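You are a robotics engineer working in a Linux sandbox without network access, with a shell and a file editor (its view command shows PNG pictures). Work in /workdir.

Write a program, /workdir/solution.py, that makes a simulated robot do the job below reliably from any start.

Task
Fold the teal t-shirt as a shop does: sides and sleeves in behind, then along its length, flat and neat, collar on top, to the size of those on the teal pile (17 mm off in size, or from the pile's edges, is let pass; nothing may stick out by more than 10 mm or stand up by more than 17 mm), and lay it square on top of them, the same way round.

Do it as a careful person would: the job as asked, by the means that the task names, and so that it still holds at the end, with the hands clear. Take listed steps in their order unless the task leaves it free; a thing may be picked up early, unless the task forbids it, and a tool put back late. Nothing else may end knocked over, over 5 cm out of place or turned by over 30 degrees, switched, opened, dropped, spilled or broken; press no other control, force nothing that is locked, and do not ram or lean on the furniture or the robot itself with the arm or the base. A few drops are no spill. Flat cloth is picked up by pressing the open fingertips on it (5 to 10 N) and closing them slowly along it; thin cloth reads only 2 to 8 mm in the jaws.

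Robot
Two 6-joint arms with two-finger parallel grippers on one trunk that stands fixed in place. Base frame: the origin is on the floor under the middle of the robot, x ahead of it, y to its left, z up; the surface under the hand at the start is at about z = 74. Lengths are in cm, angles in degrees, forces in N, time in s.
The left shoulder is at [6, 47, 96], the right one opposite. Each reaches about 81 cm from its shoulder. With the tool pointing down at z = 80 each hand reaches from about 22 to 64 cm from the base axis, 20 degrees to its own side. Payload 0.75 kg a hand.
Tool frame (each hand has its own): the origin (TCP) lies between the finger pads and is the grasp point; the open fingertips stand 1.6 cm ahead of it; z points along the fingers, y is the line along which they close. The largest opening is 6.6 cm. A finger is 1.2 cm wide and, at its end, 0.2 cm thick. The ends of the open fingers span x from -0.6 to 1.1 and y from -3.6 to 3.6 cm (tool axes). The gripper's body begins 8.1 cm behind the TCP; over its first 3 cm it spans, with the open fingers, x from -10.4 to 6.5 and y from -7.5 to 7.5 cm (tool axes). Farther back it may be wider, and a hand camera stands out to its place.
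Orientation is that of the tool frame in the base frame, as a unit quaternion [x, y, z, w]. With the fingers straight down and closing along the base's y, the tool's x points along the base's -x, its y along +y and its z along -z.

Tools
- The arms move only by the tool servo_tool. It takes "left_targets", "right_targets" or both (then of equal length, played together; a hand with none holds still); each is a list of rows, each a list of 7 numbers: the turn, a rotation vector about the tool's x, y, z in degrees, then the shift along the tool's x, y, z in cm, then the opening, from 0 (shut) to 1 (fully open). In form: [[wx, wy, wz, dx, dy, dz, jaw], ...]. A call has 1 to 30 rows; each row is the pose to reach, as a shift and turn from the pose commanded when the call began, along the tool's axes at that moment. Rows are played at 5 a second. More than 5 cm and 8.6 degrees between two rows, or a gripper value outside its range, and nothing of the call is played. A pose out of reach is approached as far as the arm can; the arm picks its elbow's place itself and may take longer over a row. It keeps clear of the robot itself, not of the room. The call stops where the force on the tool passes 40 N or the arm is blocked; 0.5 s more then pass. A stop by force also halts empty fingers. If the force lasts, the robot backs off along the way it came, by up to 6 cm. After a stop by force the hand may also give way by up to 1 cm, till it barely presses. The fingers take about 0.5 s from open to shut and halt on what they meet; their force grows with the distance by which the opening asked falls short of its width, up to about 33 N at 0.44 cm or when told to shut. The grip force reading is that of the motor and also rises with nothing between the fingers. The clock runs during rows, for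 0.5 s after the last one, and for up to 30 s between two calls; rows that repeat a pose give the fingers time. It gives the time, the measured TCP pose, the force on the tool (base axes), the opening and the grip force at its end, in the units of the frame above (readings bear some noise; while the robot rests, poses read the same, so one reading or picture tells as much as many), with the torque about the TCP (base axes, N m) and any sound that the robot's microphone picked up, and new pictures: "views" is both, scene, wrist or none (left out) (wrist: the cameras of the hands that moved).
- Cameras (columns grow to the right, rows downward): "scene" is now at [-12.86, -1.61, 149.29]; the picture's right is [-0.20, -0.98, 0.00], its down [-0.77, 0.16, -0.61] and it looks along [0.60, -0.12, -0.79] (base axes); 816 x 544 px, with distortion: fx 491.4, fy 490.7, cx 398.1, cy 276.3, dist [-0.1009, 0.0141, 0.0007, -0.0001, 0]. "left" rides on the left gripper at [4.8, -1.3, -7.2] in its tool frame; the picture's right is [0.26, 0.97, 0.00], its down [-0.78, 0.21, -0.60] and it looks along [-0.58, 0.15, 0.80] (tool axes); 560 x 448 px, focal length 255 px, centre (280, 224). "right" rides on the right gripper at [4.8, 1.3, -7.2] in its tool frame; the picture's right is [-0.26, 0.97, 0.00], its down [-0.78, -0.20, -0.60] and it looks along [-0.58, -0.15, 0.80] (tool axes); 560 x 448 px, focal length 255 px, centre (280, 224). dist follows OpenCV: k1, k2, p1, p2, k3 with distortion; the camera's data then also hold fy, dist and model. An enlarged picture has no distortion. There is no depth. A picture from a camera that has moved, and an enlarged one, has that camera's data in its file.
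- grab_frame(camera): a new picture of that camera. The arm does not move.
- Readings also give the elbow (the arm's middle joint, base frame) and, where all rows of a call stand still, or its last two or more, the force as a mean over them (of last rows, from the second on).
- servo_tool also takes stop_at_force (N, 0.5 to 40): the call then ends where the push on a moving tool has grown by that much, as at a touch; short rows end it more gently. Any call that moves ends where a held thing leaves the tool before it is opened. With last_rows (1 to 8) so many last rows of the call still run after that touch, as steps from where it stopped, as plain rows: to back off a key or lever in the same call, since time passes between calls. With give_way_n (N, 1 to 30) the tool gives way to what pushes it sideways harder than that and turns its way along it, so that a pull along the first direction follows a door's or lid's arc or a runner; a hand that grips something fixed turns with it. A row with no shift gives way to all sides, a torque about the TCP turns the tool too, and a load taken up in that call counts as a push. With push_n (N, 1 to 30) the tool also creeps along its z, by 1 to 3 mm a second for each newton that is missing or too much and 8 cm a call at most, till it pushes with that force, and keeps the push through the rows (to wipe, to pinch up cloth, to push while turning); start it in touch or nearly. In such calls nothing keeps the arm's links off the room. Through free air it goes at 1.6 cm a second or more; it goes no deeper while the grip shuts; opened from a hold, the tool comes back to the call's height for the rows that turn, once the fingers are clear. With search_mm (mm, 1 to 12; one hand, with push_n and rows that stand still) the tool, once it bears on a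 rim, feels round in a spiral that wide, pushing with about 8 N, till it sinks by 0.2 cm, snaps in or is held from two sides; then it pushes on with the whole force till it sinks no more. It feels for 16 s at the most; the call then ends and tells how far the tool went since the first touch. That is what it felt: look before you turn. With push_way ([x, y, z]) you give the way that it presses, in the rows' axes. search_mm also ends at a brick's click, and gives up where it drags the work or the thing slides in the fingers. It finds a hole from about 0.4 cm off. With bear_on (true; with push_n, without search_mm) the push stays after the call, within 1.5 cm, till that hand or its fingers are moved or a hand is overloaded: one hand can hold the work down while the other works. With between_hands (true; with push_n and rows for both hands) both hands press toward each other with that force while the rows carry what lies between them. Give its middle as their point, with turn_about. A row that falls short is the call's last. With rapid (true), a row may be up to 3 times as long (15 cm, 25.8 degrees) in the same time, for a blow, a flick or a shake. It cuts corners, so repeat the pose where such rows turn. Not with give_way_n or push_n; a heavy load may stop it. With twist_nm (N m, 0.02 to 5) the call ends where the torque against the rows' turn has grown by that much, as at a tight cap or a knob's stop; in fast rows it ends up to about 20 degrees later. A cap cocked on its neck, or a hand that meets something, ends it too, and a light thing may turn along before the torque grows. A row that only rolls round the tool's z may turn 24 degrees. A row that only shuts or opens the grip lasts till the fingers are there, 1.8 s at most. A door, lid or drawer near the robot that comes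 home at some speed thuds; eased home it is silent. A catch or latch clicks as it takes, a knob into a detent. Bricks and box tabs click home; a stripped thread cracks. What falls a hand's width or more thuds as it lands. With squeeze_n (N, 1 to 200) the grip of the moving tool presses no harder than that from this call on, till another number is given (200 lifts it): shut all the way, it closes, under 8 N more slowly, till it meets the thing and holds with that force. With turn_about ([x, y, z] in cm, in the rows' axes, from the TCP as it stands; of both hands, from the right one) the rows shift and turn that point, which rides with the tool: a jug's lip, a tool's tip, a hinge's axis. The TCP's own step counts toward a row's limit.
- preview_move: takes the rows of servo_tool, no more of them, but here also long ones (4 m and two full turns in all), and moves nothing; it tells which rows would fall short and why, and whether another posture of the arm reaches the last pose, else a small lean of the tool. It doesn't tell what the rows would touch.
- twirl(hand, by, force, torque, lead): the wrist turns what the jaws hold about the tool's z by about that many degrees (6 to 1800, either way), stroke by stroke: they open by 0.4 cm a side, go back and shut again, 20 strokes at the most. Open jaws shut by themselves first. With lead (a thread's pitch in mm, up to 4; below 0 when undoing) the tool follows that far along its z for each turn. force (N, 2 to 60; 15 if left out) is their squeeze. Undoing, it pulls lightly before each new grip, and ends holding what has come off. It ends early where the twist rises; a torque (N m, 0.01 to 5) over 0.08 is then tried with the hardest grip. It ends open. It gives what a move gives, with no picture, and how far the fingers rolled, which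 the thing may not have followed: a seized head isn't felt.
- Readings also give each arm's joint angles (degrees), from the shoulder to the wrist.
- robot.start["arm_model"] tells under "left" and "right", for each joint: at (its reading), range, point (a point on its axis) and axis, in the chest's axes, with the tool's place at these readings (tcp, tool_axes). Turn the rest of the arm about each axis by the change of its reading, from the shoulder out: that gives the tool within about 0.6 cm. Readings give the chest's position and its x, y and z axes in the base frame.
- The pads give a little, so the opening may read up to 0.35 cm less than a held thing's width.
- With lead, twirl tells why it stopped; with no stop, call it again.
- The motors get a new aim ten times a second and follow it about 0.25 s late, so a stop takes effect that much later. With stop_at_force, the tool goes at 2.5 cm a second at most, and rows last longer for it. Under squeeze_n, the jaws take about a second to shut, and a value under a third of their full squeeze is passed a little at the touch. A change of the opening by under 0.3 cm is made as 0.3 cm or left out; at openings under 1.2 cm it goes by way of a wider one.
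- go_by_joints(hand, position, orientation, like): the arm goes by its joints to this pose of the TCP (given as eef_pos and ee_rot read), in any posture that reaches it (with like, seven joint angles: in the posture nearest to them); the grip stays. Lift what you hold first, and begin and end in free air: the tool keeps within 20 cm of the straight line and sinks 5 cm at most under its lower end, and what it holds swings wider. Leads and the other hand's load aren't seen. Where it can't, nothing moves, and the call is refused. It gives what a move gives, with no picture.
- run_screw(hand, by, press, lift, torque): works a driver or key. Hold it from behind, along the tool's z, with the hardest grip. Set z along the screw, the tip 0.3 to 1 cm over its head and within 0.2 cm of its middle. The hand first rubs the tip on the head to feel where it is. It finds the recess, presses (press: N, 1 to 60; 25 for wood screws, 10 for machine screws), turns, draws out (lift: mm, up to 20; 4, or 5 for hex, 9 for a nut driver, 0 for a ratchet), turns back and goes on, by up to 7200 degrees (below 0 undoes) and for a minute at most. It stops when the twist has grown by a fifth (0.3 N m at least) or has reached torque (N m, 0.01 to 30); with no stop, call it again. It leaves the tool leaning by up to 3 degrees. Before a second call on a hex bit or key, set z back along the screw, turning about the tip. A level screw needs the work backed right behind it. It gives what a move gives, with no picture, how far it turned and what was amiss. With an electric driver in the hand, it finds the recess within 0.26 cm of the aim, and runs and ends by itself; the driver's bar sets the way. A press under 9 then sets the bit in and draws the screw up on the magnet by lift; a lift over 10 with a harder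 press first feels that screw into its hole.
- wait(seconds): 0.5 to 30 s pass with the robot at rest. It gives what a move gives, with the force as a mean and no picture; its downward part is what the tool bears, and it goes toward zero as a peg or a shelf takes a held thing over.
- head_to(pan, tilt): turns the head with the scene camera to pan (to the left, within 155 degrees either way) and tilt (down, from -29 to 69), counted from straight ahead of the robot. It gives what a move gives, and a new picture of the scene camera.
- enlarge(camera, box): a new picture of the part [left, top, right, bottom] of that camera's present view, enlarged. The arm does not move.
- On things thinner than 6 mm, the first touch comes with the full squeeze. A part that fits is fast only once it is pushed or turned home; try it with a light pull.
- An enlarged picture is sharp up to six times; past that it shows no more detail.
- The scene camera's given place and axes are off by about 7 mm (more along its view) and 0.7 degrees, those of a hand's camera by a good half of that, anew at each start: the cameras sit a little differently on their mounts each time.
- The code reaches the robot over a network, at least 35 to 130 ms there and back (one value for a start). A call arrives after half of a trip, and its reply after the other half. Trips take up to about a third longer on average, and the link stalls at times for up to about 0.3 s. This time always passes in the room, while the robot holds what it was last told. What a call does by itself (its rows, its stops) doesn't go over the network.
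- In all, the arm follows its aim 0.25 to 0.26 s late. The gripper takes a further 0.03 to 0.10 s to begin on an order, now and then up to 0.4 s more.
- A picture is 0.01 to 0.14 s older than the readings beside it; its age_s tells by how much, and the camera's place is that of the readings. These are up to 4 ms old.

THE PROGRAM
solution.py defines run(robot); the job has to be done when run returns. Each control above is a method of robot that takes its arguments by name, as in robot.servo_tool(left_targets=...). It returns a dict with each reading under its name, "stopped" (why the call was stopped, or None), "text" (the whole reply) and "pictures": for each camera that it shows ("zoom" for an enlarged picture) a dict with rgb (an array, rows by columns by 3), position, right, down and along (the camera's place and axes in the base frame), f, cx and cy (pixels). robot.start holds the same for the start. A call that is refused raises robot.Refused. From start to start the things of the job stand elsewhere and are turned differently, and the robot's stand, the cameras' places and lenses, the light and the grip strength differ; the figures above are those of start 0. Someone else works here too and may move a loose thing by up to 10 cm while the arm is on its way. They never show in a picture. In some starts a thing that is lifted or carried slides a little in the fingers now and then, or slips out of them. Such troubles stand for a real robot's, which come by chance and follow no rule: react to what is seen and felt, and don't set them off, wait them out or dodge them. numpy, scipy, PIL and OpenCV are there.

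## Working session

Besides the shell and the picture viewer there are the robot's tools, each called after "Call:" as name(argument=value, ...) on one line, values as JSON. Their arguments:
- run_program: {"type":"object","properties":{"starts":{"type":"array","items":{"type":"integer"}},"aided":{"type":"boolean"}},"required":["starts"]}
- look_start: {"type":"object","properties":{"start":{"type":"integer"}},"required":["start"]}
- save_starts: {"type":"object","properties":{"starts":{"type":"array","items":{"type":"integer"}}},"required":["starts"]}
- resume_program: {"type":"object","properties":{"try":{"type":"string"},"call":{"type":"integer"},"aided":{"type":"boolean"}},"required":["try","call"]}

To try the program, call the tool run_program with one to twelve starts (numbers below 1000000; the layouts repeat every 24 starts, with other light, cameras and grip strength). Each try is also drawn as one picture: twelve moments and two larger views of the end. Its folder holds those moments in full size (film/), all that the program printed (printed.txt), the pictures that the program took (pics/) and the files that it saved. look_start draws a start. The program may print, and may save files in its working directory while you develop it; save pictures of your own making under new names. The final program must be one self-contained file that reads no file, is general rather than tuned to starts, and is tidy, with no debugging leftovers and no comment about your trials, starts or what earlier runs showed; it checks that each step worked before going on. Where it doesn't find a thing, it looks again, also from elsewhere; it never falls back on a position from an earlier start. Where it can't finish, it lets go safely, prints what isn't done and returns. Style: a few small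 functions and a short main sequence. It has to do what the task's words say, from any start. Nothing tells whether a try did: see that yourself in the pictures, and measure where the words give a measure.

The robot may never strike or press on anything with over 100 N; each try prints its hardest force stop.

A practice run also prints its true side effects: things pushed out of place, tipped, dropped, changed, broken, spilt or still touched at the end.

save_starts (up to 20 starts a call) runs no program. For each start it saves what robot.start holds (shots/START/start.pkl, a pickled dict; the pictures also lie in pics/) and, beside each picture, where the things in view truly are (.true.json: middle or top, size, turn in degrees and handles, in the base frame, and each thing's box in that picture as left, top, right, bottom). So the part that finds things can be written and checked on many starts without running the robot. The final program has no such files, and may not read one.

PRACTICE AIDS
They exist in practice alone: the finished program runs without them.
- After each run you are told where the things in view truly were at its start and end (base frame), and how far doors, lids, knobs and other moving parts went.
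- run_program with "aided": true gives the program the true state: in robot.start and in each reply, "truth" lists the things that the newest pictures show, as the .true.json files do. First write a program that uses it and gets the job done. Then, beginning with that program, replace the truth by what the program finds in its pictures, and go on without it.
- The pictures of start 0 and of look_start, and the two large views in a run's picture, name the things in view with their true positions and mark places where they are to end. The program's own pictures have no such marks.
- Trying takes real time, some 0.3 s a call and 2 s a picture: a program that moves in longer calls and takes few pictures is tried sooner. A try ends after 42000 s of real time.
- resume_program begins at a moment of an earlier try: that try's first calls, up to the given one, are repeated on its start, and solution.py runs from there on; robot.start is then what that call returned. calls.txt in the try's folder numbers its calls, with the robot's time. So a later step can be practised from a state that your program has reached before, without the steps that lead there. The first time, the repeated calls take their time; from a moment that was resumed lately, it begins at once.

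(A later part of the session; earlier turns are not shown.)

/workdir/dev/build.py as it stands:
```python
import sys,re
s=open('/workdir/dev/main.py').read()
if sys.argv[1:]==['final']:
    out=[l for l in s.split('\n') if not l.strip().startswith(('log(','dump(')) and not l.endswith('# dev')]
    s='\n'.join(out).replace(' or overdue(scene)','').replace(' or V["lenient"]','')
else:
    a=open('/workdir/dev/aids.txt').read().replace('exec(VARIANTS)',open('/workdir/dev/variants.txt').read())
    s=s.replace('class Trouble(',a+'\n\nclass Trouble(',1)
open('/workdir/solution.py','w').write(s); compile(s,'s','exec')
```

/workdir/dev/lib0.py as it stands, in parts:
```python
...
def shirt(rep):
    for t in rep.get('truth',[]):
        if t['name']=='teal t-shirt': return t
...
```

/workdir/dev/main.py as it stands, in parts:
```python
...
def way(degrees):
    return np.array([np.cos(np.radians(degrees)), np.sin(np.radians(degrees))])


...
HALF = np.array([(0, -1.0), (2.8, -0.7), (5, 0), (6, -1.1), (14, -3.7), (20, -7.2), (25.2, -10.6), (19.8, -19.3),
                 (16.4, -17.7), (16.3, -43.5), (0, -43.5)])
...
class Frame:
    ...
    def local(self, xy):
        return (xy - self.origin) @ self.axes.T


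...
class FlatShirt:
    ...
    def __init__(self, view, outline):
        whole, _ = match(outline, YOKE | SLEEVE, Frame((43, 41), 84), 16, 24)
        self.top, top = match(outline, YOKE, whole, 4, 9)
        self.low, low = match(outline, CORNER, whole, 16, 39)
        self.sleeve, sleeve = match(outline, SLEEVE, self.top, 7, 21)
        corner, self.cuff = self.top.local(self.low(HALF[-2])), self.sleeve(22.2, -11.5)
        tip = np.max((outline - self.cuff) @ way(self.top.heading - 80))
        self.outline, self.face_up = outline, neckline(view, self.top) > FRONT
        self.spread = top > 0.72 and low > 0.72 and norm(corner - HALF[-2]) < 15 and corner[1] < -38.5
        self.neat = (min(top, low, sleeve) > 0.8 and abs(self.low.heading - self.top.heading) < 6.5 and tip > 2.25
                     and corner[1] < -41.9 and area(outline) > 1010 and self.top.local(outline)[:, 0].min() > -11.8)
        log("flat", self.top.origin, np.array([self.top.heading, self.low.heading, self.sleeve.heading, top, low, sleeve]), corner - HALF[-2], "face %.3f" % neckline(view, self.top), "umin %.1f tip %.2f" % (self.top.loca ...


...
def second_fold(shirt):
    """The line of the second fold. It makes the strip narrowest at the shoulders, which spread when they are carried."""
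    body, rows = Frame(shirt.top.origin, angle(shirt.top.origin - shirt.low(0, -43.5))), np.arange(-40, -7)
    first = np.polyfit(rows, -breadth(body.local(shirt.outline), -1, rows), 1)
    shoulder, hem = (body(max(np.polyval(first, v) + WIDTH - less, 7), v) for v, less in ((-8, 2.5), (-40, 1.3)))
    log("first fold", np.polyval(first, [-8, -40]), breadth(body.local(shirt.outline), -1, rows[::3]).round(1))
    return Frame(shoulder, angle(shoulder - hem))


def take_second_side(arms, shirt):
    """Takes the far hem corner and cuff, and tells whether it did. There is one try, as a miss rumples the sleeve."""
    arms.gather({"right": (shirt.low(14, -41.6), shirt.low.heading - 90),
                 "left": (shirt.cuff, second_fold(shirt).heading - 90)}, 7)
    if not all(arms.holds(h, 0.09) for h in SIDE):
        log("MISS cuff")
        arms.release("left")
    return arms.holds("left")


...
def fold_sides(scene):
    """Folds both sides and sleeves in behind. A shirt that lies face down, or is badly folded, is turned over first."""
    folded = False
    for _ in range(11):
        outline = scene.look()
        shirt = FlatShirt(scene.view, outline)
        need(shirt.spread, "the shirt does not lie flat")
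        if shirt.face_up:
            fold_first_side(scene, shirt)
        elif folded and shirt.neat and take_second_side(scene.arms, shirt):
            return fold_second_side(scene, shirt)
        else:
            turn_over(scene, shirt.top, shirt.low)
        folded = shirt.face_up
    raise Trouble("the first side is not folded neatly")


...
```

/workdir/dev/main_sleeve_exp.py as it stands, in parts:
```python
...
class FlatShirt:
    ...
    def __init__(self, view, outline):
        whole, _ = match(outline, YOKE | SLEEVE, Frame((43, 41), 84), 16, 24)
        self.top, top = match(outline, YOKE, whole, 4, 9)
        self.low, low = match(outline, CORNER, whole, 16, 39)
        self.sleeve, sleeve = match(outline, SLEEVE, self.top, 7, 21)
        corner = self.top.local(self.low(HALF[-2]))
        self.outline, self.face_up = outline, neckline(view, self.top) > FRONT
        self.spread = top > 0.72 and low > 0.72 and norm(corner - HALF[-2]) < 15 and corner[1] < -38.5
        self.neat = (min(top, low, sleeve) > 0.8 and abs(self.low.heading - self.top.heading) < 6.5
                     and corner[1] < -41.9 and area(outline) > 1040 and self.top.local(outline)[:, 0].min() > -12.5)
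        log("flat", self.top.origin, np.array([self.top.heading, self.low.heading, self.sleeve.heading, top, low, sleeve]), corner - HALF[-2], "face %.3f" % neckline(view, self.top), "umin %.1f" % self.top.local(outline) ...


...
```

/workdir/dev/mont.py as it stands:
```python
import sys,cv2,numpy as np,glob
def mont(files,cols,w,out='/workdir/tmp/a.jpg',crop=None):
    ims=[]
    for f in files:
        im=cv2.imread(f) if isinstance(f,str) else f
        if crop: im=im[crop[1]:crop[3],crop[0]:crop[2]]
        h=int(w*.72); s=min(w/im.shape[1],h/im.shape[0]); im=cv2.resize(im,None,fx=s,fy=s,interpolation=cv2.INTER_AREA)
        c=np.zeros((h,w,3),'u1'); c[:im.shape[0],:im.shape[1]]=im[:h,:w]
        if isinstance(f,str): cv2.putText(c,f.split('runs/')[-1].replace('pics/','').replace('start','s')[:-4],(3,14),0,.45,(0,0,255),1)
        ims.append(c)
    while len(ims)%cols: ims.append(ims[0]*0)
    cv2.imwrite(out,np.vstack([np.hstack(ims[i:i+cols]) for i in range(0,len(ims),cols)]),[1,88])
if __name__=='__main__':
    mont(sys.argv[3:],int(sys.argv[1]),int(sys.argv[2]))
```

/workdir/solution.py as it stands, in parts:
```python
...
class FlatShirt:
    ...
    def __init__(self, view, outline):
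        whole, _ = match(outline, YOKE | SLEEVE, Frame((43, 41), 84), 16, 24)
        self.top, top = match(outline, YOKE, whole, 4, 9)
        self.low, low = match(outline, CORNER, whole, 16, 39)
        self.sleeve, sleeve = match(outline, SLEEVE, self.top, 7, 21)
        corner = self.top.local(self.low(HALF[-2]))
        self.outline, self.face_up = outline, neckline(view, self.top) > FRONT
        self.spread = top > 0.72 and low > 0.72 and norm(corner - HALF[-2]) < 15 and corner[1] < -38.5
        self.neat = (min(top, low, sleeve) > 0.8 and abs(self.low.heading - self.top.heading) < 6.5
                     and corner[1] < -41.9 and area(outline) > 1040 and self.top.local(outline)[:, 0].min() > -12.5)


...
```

View /workdir/tmp/a.jpg

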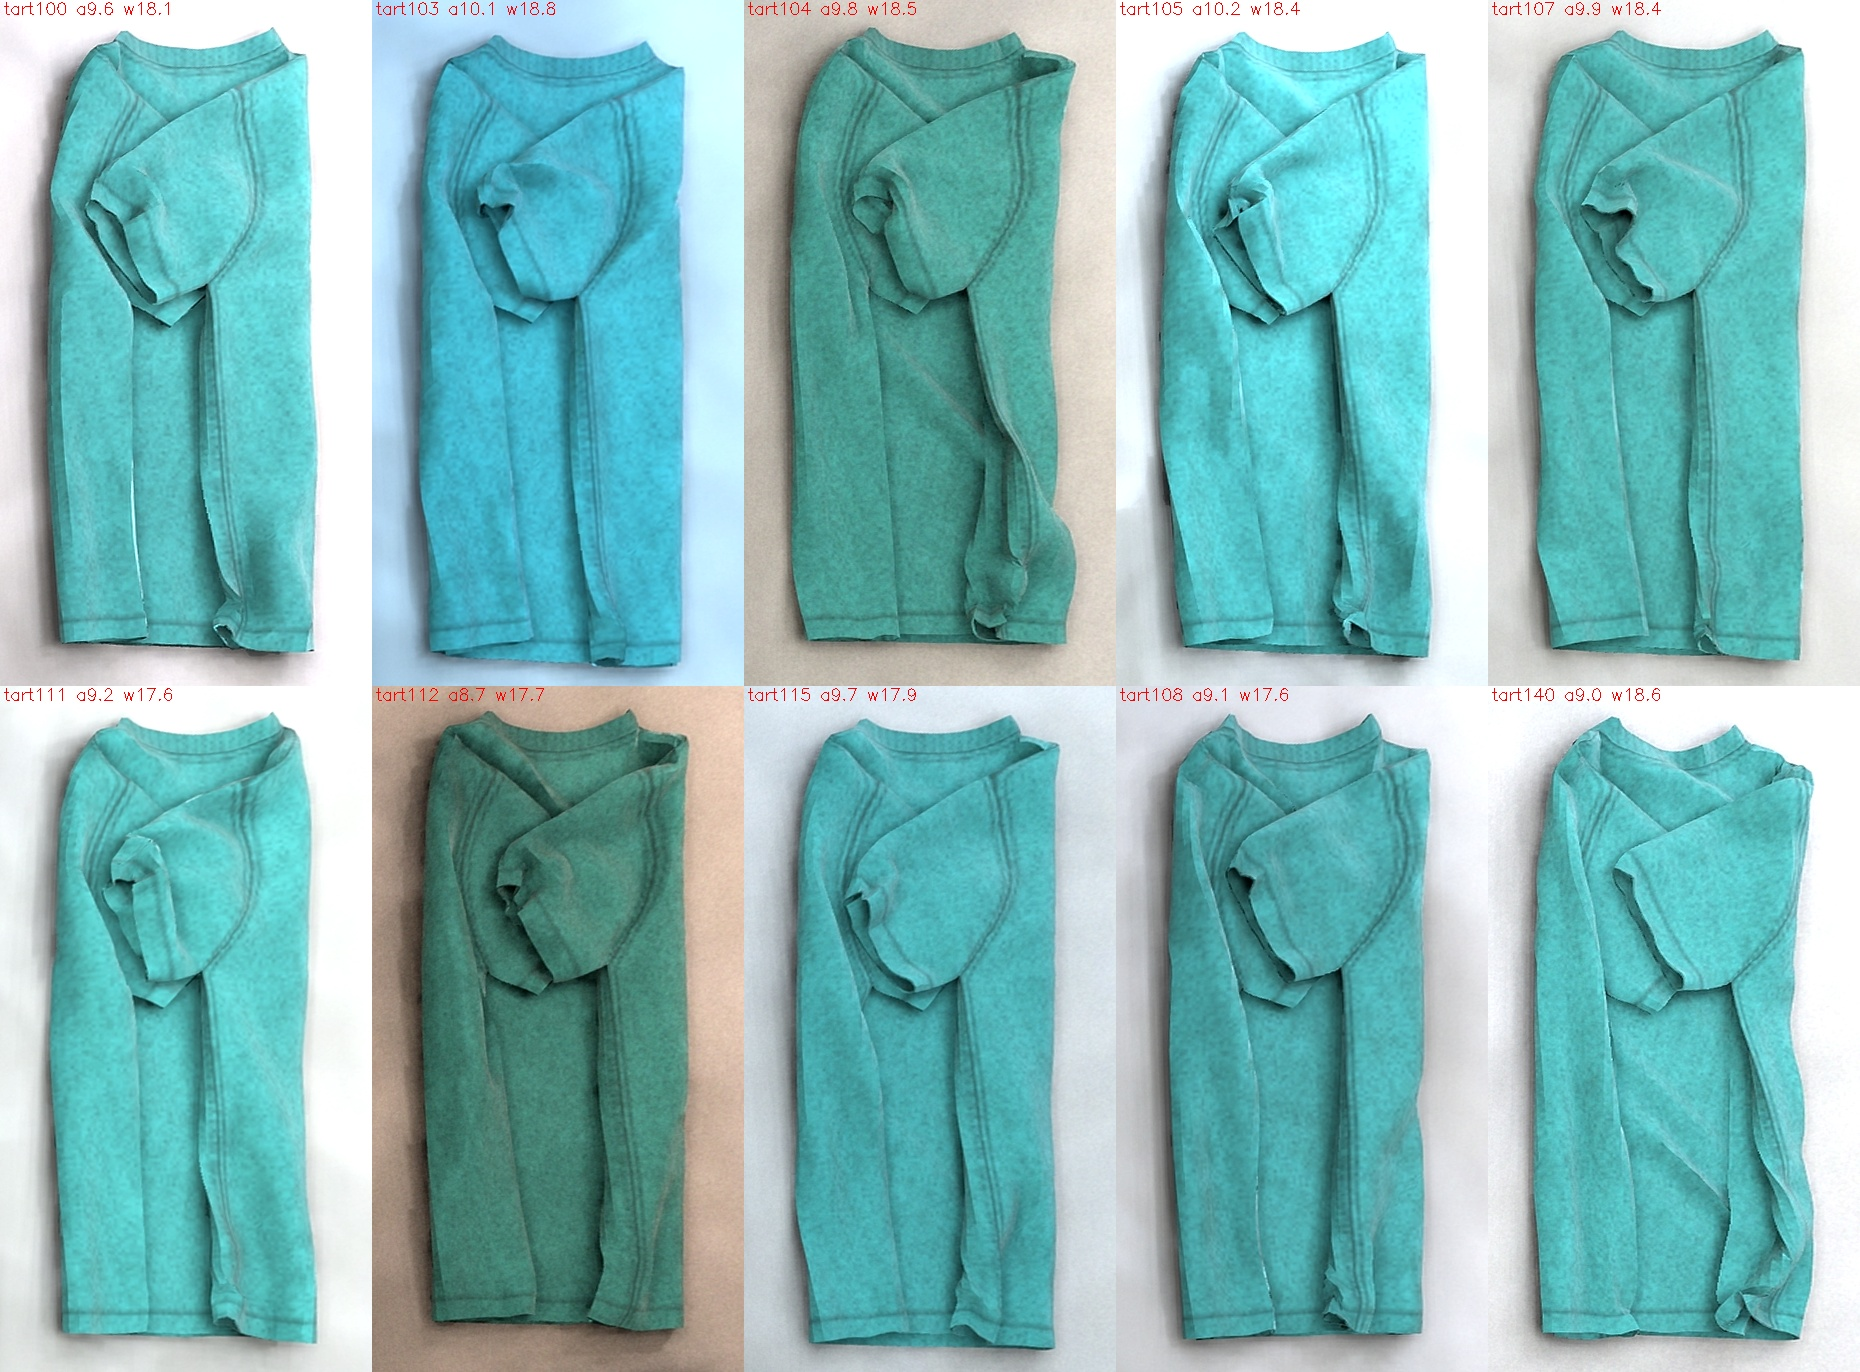

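```bash
cd /workdir && python3 - <<'E'
s=open('dev/main.py').read()
s=s.replace('''        corner, self.cuff = self.top.local(self.low(HALF[-2])), self.sleeve(22.2, -11.5)
        tip = np.max((outline - self.cuff) @ way(self.top.heading - 80))
''','''        corner = self.top.local(self.low(HALF[-2]))
''')
s=s.replace('''abs(self.low.heading - self.top.heading) < 6.5 and tip > 2.25
''','''abs(self.low.heading - self.top.heading) < 6.5
''')
s=s.replace('''"umin %.1f tip %.2f" % (self.top.local(outline)[:, 0].min(), tip)''','''"umin %.1f" % self.top.local(outline)[:, 0].min()''')
s=s.replace('''"left": (shirt.cuff, second_fold''','''"left": (shirt.sleeve(22.2, -11.5), second_fold''')
s=s.replace("    for _ in range(11):\n","    for _ in range(7):\n")
s=s.replace("The line of the second fold. It makes the strip narrowest at the shoulders, which spread when they are carried.","The line of the second fold. The strip gets narrowest at the shoulders, which spread when they are carried.")
open('dev/main.py','w').write(s)
E
grep -n "cuff\|tip >" dev/main.py | cut -c1-150; python3 dev/build.py; python3 dev/dry7.py 2>&1 | tail -5; python3 dev/build.py; cat dev/t_loop.txt >> solution.py; grep -h "\] check" runs/035_*/log.txt runs/046*/log.txt
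```

```text
982:    """Takes the far hem corner and cuff, and tells whether it did. There is one try, as a miss rumples the sleeve."""
986:        log("MISS cuff")
Traceback (most recent call last):
  File "/workdir/dev/dry7.py", line 2, in <module>
    n=int(sys.argv[1]); os.makedirs(f'/workdir/tmp/dry_start{n}',exist_ok=True); os.chdir(f'/workdir/tmp/dry_start{n}'); sys.path[:0]=['/workdir','/workdir/dev']
          ~~~~~~~~^^^
IndexError: list index out of range
[13094|635] check 19.846485940696287 22.578343068960127 0.012808573631686401
[6555|310] check 18.482498611150007 22.972240221156262 0.013509721167424322
[6108|309] check 20.090270661578483 23.233540161477773 0.07524936606267796
[6430|326] check 18.765929818526935 23.394438713011134 0.06832167402013575
[7177|347] check 19.004267905614398 23.642278160023547 0.017412263904409517
[7060|377] check 19.488503122333945 23.6668527429589 0.011925611774883363
[5948|315] check 19.746448727804868 23.322549609325954 0.0724980279134979
[2611|494] check 18.293240509421892 22.946692201813192 0.060515859480716375
```

```bash
cd /workdir && python3 dev/build.py; python3 dev/dry7.py 1 2>&1 | tail -5 | cut -c1-200; python3 dev/build.py; cat dev/t_loop.txt >> solution.py
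```

```text
Traceback (most recent call last):
  File "/workdir/dev/dry7.py", line 50, in <module>
    L=open('log.txt').read().split('\n'); k=[i for i,l in enumerate(L) if sys.argv[2] in l][0]
                                                                          ~~~~~~~~^^^
IndexError: list index out of range
```

Call:
resume_program(try="037_start140", call=150, aided=true)

```text
start 140: the program ran to its end; ended at 390 s after 50 calls; force stops 0; side effects: te pile was pushed out of place; picture: runs/048_start140/film.png
truly, at the start (base frame, cm): teal t-shirt middle [46.8, -10.6, 76.2], its own corners (two of the hem, then the upper outer ends) [[41.9, -13.3, 74.3], [47.2, -10.0, 74.2], [50.5, -16.6, 74.1], [41.7, 0.6, 74.1]], the middle of its top edge [51.2, -6.8, 74.2], 22% lying open; folded teal t-shirt middle [41.0, -39.8, 77.1], turned -89.0 degrees; folded teal t-shirt middle [42.0, -39.4, 75.0], turned -91.0 degrees
truly, at the end (base frame, cm): teal t-shirt middle [43.6, 22.2, 74.5], its own corners (two of the hem, then the upper outer ends) [[27.3, 1.3, 74.5], [51.1, 0.0, 74.2], [66.3, 27.7, 74.2], [41.5, 33.7, 74.7]], the middle of its top edge [44.6, 41.4, 74.2], 84% lying open; brown carton right bottom flap middle [27.8, 85.0, 74.5], turned to -0.0 degrees (shut 90.0, open 0.0)
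truly, parts that move: brown carton right bottom flap turns from 90 (shut) to 0 (open) degrees: -0 at the start, -0 to -0 on the way, -0 at the end; brown carton back bottom flap turns from 90 (shut) to 0 (open) degrees: 0 at the start, 0 to 0 on the way, 0 at the end
```

```bash
cd /workdir; cp dev/final_037.py solution.py; grep -E "flat|first fold|span|MISS|TROUBLE|strip|held|depth|look" runs/048_start140/log.txt | cut -c1-260; ls runs/048_start140; python3 dev/mont.py 4 480 runs/048_start140/*fold_sides.png runs/048_start140/*run.png
```

```text
[11|0] look 01_run area 1179 top_z 76.8
[11|0] flat [41.44 39.32] [89.99 91.54 97.94  1.    1.    0.97] [-0.2  -0.38] face 0.015 umin -10.7 True True
[11|0] first fold [ -9.96 -10.74] [10.6 10.6 10.5 10.5 10.5 10.5 10.5 10.6 10.2 10.   9.8]
[101|291] MISS cuff
[413|308] span 38.3 37.27900108944623
[678|324] look 02_fold_sides area 1262 top_z 76.6
[678|324] flat [44.27 43.66] [86.09 84.84 80.43  0.98  1.    1.  ] [-1.15 -0.12] face 0.071 umin -14.8 True False
[1067|345] span 39.3 38.009942363340926
[1335|360] look 03_fold_sides area 985 top_z 77.3
[1336|360] flat [40.32 38.27] [85.09 83.48 80.85  0.88  1.    0.97] [-0.77  0.33] face 0.013 umin -7.1 True False
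[1468|373] span 38.3 36.353947796394095
[1690|390] look 04_fold_sides area 1270 top_z 76.3
[1691|390] flat [45.7  42.27] [82.71 87.69 73.11  0.69  1.    0.97] [-0.92  2.72] face 0.072 umin -16.0 False False
[1691|390] TROUBLE the shirt does not lie flat
01_run.pkl
01_run.png
02_fold_sides.pkl
02_fold_sides.png
03_fold_sides.pkl
03_fold_sides.png
04_fold_sides.pkl
04_fold_sides.png
calls.txt
film
film.png
log.txt
pics
printed.txt
solution.py
```

View /workdir/tmp/a.jpg

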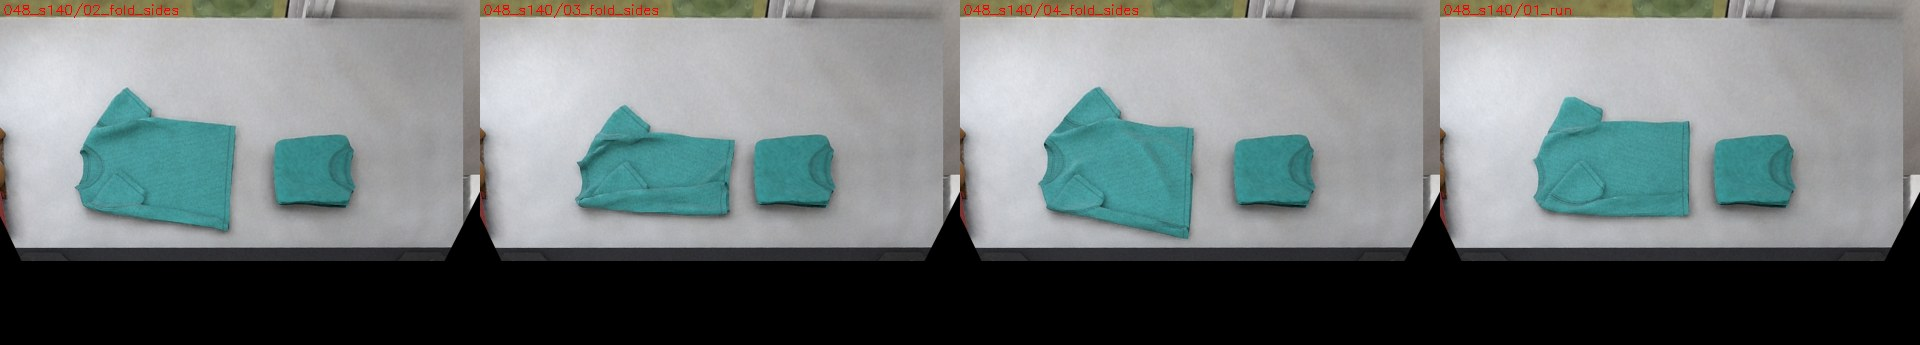

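```bash
cd /workdir && for d in runs/035_start111 runs/035_start110 runs/034_start104 runs/034_start107; do echo $d; awk '/depth/{f=1} f{print} /z_laid TRUE/{if(f)exit}' $d/log.txt | sed 's/ T\[[^]]*\]//g' | cut -c1-210; done
```

```text
runs/035_start111
[4424|254] depth {'left': np.float64(6.25), 'right': np.float64(6.5)}
  t=258.5 | l [47.4 19.7  8.5] e[ 0.3 -0.2  1.1] lean1 F[ 1 -1  2] o4.81 g0 | r [30.6 20.3  9.2] e[ 0.1 -0.4  0.4] lean40 F[-3 -8  1] o4.81 g0
  t=259.7 | l [47.4 19.7  2.3] e[ 0.3 -0.2  0.8] lean1 F[ 2 -2  1] o4.81 g0 | r [30.6 20.3  3. ] e[ 0.2 -0.   0.7] lean40 F[-1 -1  2] o4.81 g0
  t=260.7 | l [47.1 19.9 -0.7] e[ 0.5 -0.4  1.1] lean1 F[ 0 -1  7] o4.81 g0 | r [30.5 20.3 -0.4] e[0.5 0.3 1.6] lean40 F[-4 -8  9] o4.81 g0
  t=262.2 | l [44.6 19.8 -0.7] e[ 1.1 -0.2  1.1] lean1 F[ 6 -4 11] o0.51 g5 | r [33.7 19.6 -0.4] e[-0.1  0.7  1.8] lean42 F[-5 -7  8] o0.47 g6
  t=263.2 | l [45.  19.7  3.2] e[-0.5  0.6 -1.5] lean1 F[ 0  0 -3] o0.46 g4 | r [33.  19.8  3.2] e[ 0.3 -0.3 -1.7] lean42 F[ 4  9 -2] o0.46 g5
[4611|263] held at {'left': array([ 5.49, -5.7 ]), 'right': array([-5.66, -6.81])}
  t=270.0 | l [ 46.  -15.7   6.6] e[0.2 0.4 0.2] lean47 F[-2  4  2] o0.30 g33 | r [ 30.8 -14.7   6.6] e[0.3 0.4 0.7] lean41 F[0 0 2] o0.29 g33
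  t=270.8 | l [ 45.8 -16.1   6.4] e[0.3 0.4 0. ] lean48 F[-4  8  2] o0.30 g33 | r [ 30.5 -15.    5.9] e[0.4 0.3 0.9] lean41 F[1 2 2] o0.29 g33
  t=277.9 | l [ 48.4 -16.1  13.4] e[-0.3  0.3 -3.4] lean55 F[-1  0 -3] o3.00 g0 | r [ 27.9 -15.   12.9] e[ 0.1 -0.4 -0.9] lean41 F[ 0  0 -2] o2.98 g0
  t=280.9 | l [24. 64. 38.] e[-0.1 -0.7 -0.2] lean0 F[-3 -2 -4] o6.59 g0 | r [ 24. -64.  38.] e[ 0.   0.1 -0.5] lean0 F[-2  2 -4] o6.59 g0
[5424|281] 19_z_laid TRUE 81.8 [[6.9, 9.7], [-5.5, 12.8], [-9.7, -10.2], [9.6, -11.2]] [-0.89 11.23] [[-3.5, 7.1], [4.0, 6.5], [0.3, -4.9], [-3.5, -7.1]]
runs/035_start110
[4373|242] depth {'left': np.float64(6.75), 'right': np.float64(6.25)}
  t=246.6 | l [46.8 18.6  8.5] e[ 0.4 -0.1  0.7] lean1 F[ 1 -1  2] o4.77 g0 | r [29.  19.7  9.2] e[ 0.3 -0.3  0. ] lean35 F[-4 -9  0] o4.77 g0
  t=247.8 | l [46.8 18.6  2.3] e[ 0.4 -0.3  0.7] lean1 F[ 1 -1  2] o4.77 g0 | r [29.  19.7  3. ] e[ 0.3 -0.2  0.2] lean34 F[-2 -8  1] o4.77 g0
  t=248.8 | l [46.4 18.9 -0.6] e[ 0.6 -0.4  1.1] lean1 F[1 0 7] o4.81 g0 | r [28.7 20.   0.1] e[0.6 0.  1. ] lean35 F[ -3 -10   7] o4.77 g0
  t=250.4 | l [43.9 18.8 -0.7] e[ 1.1 -0.4  1. ] lean1 F[ 7 -2 12] o0.33 g33 | r [31.8 19.1  0. ] e[-0.1  0.5  1.1] lean36 F[-4 -7  6] o0.44 g8
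  t=251.4 | l [44.4 18.6  3.2] e[-0.7  0.5 -1.7] lean1 F[ 0  1 -3] o0.33 g33 | r [31.3 19.1  3.2] e[ 0.2 -0.4 -2.1] lean36 F[ 4 11 -2] o0.44 g7
[4560|251] held at {'left': array([ 5.89, -6.25]), 'right': array([-6.36, -6.66])}
  t=257.9 | l [ 46.8 -15.2   6.6] e[-0.   0.2  0.3] lean48 F[-7  9  1] o0.33 g33 | r [ 30.5 -15.6   6.6] e[0.2 0.4 0.8] lean41 F[0 1 2] o0.41 g7
  t=258.7 | l [ 46.9 -15.4   6.3] e[0.1 0.1 0.5] lean48 F[-4  4  2] o0.33 g33 | r [ 30.3 -16.1   5.8] e[0.3 0.4 0.7] lean41 F[1 2 3] o0.41 g7
  t=260.8 | l [ 49.5 -15.3  13.3] e[-0.4  0.3 -3.6] lean55 F[-2  2 -3] o2.92 g0 | r [ 27.7 -16.1  12.8] e[ 0.2 -0.4 -1. ] lean41 F[ 0 -2 -3] o2.92 g0
  t=263.7 | l [24. 64. 38.] e[-0.  -0.4 -0.4] lean0 F[-2 -2 -4] o6.59 g0 | r [ 24. -64.  38.] e[-0.3  0.2 -0.5] lean0 F[-2  1 -2] o6.59 g0
[5077|264] 19_z_laid TRUE 82.2 [[9.0, 9.0], [-9.5, 10.1], [-10.3, -10.2], [9.1, -10.5]] [-0.14 11.51] [[-4.9, 7.7], [2.4, 7.1], [0.1, -4.1], [-4.9, -2.9]]
runs/034_start104
[4991|243] depth {'left': np.float64(7.0), 'right': np.float64(6.25)}
  t=247.5 | l [47.2 19.4  8.5] e[ 0.2 -0.1  1. ] lean1 F[1 0 1] o4.78 g0 | r [29.8 20.6  9.2] e[ 0.3 -0.6 -0.2] lean40 F[ -4 -10   1] o4.77 g0
  t=248.7 | l [47.2 19.4  2.3] e[ 0.2 -0.2  0.8] lean1 F[ 2 -1  2] o4.78 g0 | r [29.8 20.6  3. ] e[ 0.3 -0.4 -0.2] lean40 F[-4 -8  3] o4.77 g0
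  t=249.7 | l [47.  19.6 -0.7] e[ 0.4 -0.5  1.3] lean1 F[ 1  0 11] o4.82 g0 | r [29.5 21.   0.6] e[0.8 0.1 1.8] lean40 F[ -4 -12   4] o4.77 g0
  t=250.5 | r [29.5 21.  -0.1] e[0.9 0.5 2.6] lean40 F[-2 -6  5] o4.77 g0
  t=251.9 | l [44.5 19.5 -0.8] e[ 1.  -0.3  1.3] lean1 F[ 7 -4 13] o0.46 g9 | r [32.7 20.3 -0.1] e[0.2 0.6 2.6] lean43 F[-5 -7  7] o0.16 g33
  t=252.9 | l [44.9 19.3  3.2] e[-0.6  0.4 -1.6] lean1 F[ 0 -1 -2] o0.43 g6 | r [32.1 20.2  3.2] e[ 0.6 -0.  -0.7] lean43 F[4 9 1] o0.16 g33
[5160|253] held at {'left': array([ 5.72, -6.6 ]), 'right': array([-5.79, -6.27])}
  t=259.5 | l [ 46.7 -15.1   6.6] e[0.1 0.2 0.4] lean47 F[-5  9  2] o0.42 g6 | r [ 30.8 -15.2   6.6] e[0.3 0.3 0.6] lean41 F[0 1 2] o0.16 g33
  t=260.4 | l [ 46.6 -15.3   6.2] e[0.3 0.1 0.6] lean47 F[ 1 -2  1] o0.42 g6 | r [ 30.5 -15.5   6. ] e[0.3 0.2 0.5] lean41 F[0 0 1] o0.16 g34
  t=262.4 | l [ 49.2 -15.3  13.2] e[-0.3  0.3 -3.2] lean54 F[ 0 -1 -3] o3.02 g0 | r [ 27.9 -15.5  13. ] e[ 0.2 -0.4 -1.4] lean41 F[ 0 -1 -3] o2.96 g0
  t=265.3 | l [24. 64. 38.] e[-0.1 -0.2 -0.4] lean0 F[-2 -1 -3] o6.59 g0 | r [ 24. -64.  38.] e[-0.2  0.3 -0.4] lean0 F[-3  2 -3] o6.56 g0
[5550|265] look 19_check_result area 554 top_z 82.5
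[5552|265] 20_z_laid TRUE 82.5 [[4.8, 10.7], [-9.1, 10.5], [-10.9, -10.1], [8.1, -11.6]] [-0.76 10.61] [[-5.2, 6.7], [4.0, 5.8], [-2.9, 1.2], [-6.0, -4.5]]
runs/034_start107
[4986|271] depth {'left': np.float64(6.5), 'right': np.float64(6.5)}
  t=275.7 | l [48.2 18.8  8.5] e[ 0.2 -0.1  1. ] lean1 F[ 2 -1  1] o4.80 g0 | r [31.  20.3  9.2] e[ 0.3 -0.3  0. ] lean39 F[ -4 -10   0] o4.77 g0
  t=277.0 | l [48.2 18.8  2.3] e[ 0.2 -0.2  0.7] lean1 F[ 1 -1  2] o4.80 g0 | r [31.  20.3  3. ] e[ 0.3 -0.2  0.2] lean38 F[-2 -6  2] o4.77 g0
  t=278.0 | l [48.  19.  -0.6] e[ 0.4 -0.4  1.1] lean1 F[ 1 -1  7] o4.80 g0 | r [30.7 20.5  0.1] e[ 0.4 -0.1  0.8] lean39 F[ -3 -10   6] o4.77 g0
  t=279.9 | l [45.5 19.  -0.7] e[ 1.  -0.4  1. ] lean1 F[ 7 -3 10] o0.34 g33 | r [33.8 19.5  0.1] e[-0.1  0.4  0.8] lean40 F[-5 -8  5] o0.47 g4
  t=280.9 | l [45.8 19.   3.2] e[-0.4  0.3 -1.6] lean1 F[ 1  0 -4] o0.34 g33 | r [33.2 19.6  3.2] e[ 0.2 -0.6 -2.3] lean40 F[ 5 11 -3] o0.47 g4
[5149|281] held at {'left': array([ 5.83, -6.21]), 'right': array([-6.04, -7.05])}
  t=287.7 | l [ 46.1 -15.5   6.6] e[0.1 0.2 0.2] lean47 F[-7  8  2] o0.34 g33 | r [ 30.3 -14.6   6.6] e[0.1 0.5 0.6] lean41 F[0 2 2] o0.43 g4
  t=288.5 | l [ 46.  -15.7   6.4] e[0.1 0.2 0.1] lean48 F[-6 10  3] o0.34 g33 | r [ 30.2 -15.1   6. ] e[0.1 0.4 0.6] lean41 F[0 2 2] o0.43 g4
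  t=291.0 | l [ 48.6 -15.8  13.4] e[-0.3  0.3 -3.1] lean54 F[ 3 -4 -2] o2.94 g0 | r [ 27.6 -15.   13. ] e[ 0.1 -0.3 -1.2] lean41 F[ 0  1 -3] o2.94 g0
  t=293.9 | l [24. 64. 38.] e[-0.1 -0.3 -0.6] lean0 F[-3 -2 -3] o6.60 g0 | r [ 24. -64.  38.] e[-0.   0.3 -0.7] lean0 F[-1  1 -3] o6.60 g0
[5586|294] look 19_check_result area 551 top_z 81.9
[5588|294] 20_z_laid TRUE 81.9 [[9.3, 8.6], [-9.0, 10.7], [-9.3, -10.4], [9.2, -10.9]] [-0.91 11.42] [[-2.5, 7.6], [1.7, 6.7], [1.8, -3.1], [-2.8, -4.8]]
```

```bash
cd /workdir && python3 dev/widths.py runs/037_start13[2-9] runs/037_start14[1-3] | grep end | cut -c1-120
```

```text
132 end  skew   -2 box 21.2 x 24.7 widths [17.4 18.3 18.9 19.2 19.5 20.  20.9 21.2 20.7 19.5]
133 end  skew    6 box 21.3 x 25.8 widths [17.8 20.6 21.1 21.1 20.7 20.8 20.8 21.  20.7 20. ]
134 end  skew    1 box 20.9 x 26.0 widths [19.  19.6 19.9 20.2 20.3 20.5 20.7 20.8 20.3 19.2]
135 end  skew  -13 box 20.7 x 25.3 widths [17.2 17.4 18.8 19.4 19.6 20.  20.4 20.4 19.5 18.6]
136 end  skew   43 box 21.5 x 24.1 widths [20.2 20.4 20.5 20.6 20.7 21.  21.2 21.2 20.1 18.1]
137 end  skew   -3 box 21.8 x 26.5 widths [18.8 19.  19.5 19.9 20.  20.3 21.1 21.8 21.2 20.2]
138 end  skew   10 box 20.5 x 25.7 widths [19.5 19.7 19.9 19.8 20.3 20.3 20.2 20.1 19.2 17.9]
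139 end  skew    5 box 21.1 x 25.8 widths [19.6 19.8 20.2 20.3 20.8 21.  21.1 20.8 20.1 19.4]
141 end  skew    6 box 22.0 x 27.1 widths [18.  19.4 19.6 20.2 20.5 21.  21.7 22.  21.2 20.4]
142 end  skew   40 box 22.5 x 24.3 widths [20.1 20.4 20.7 20.8 21.  21.4 21.7 22.4 21.4 19.7]
143 end  skew  -12 box 21.1 x 25.2 widths [17.6 19.3 19.8 19.7 19.7 20.  20.5 20.8 20.8 19.7]
```

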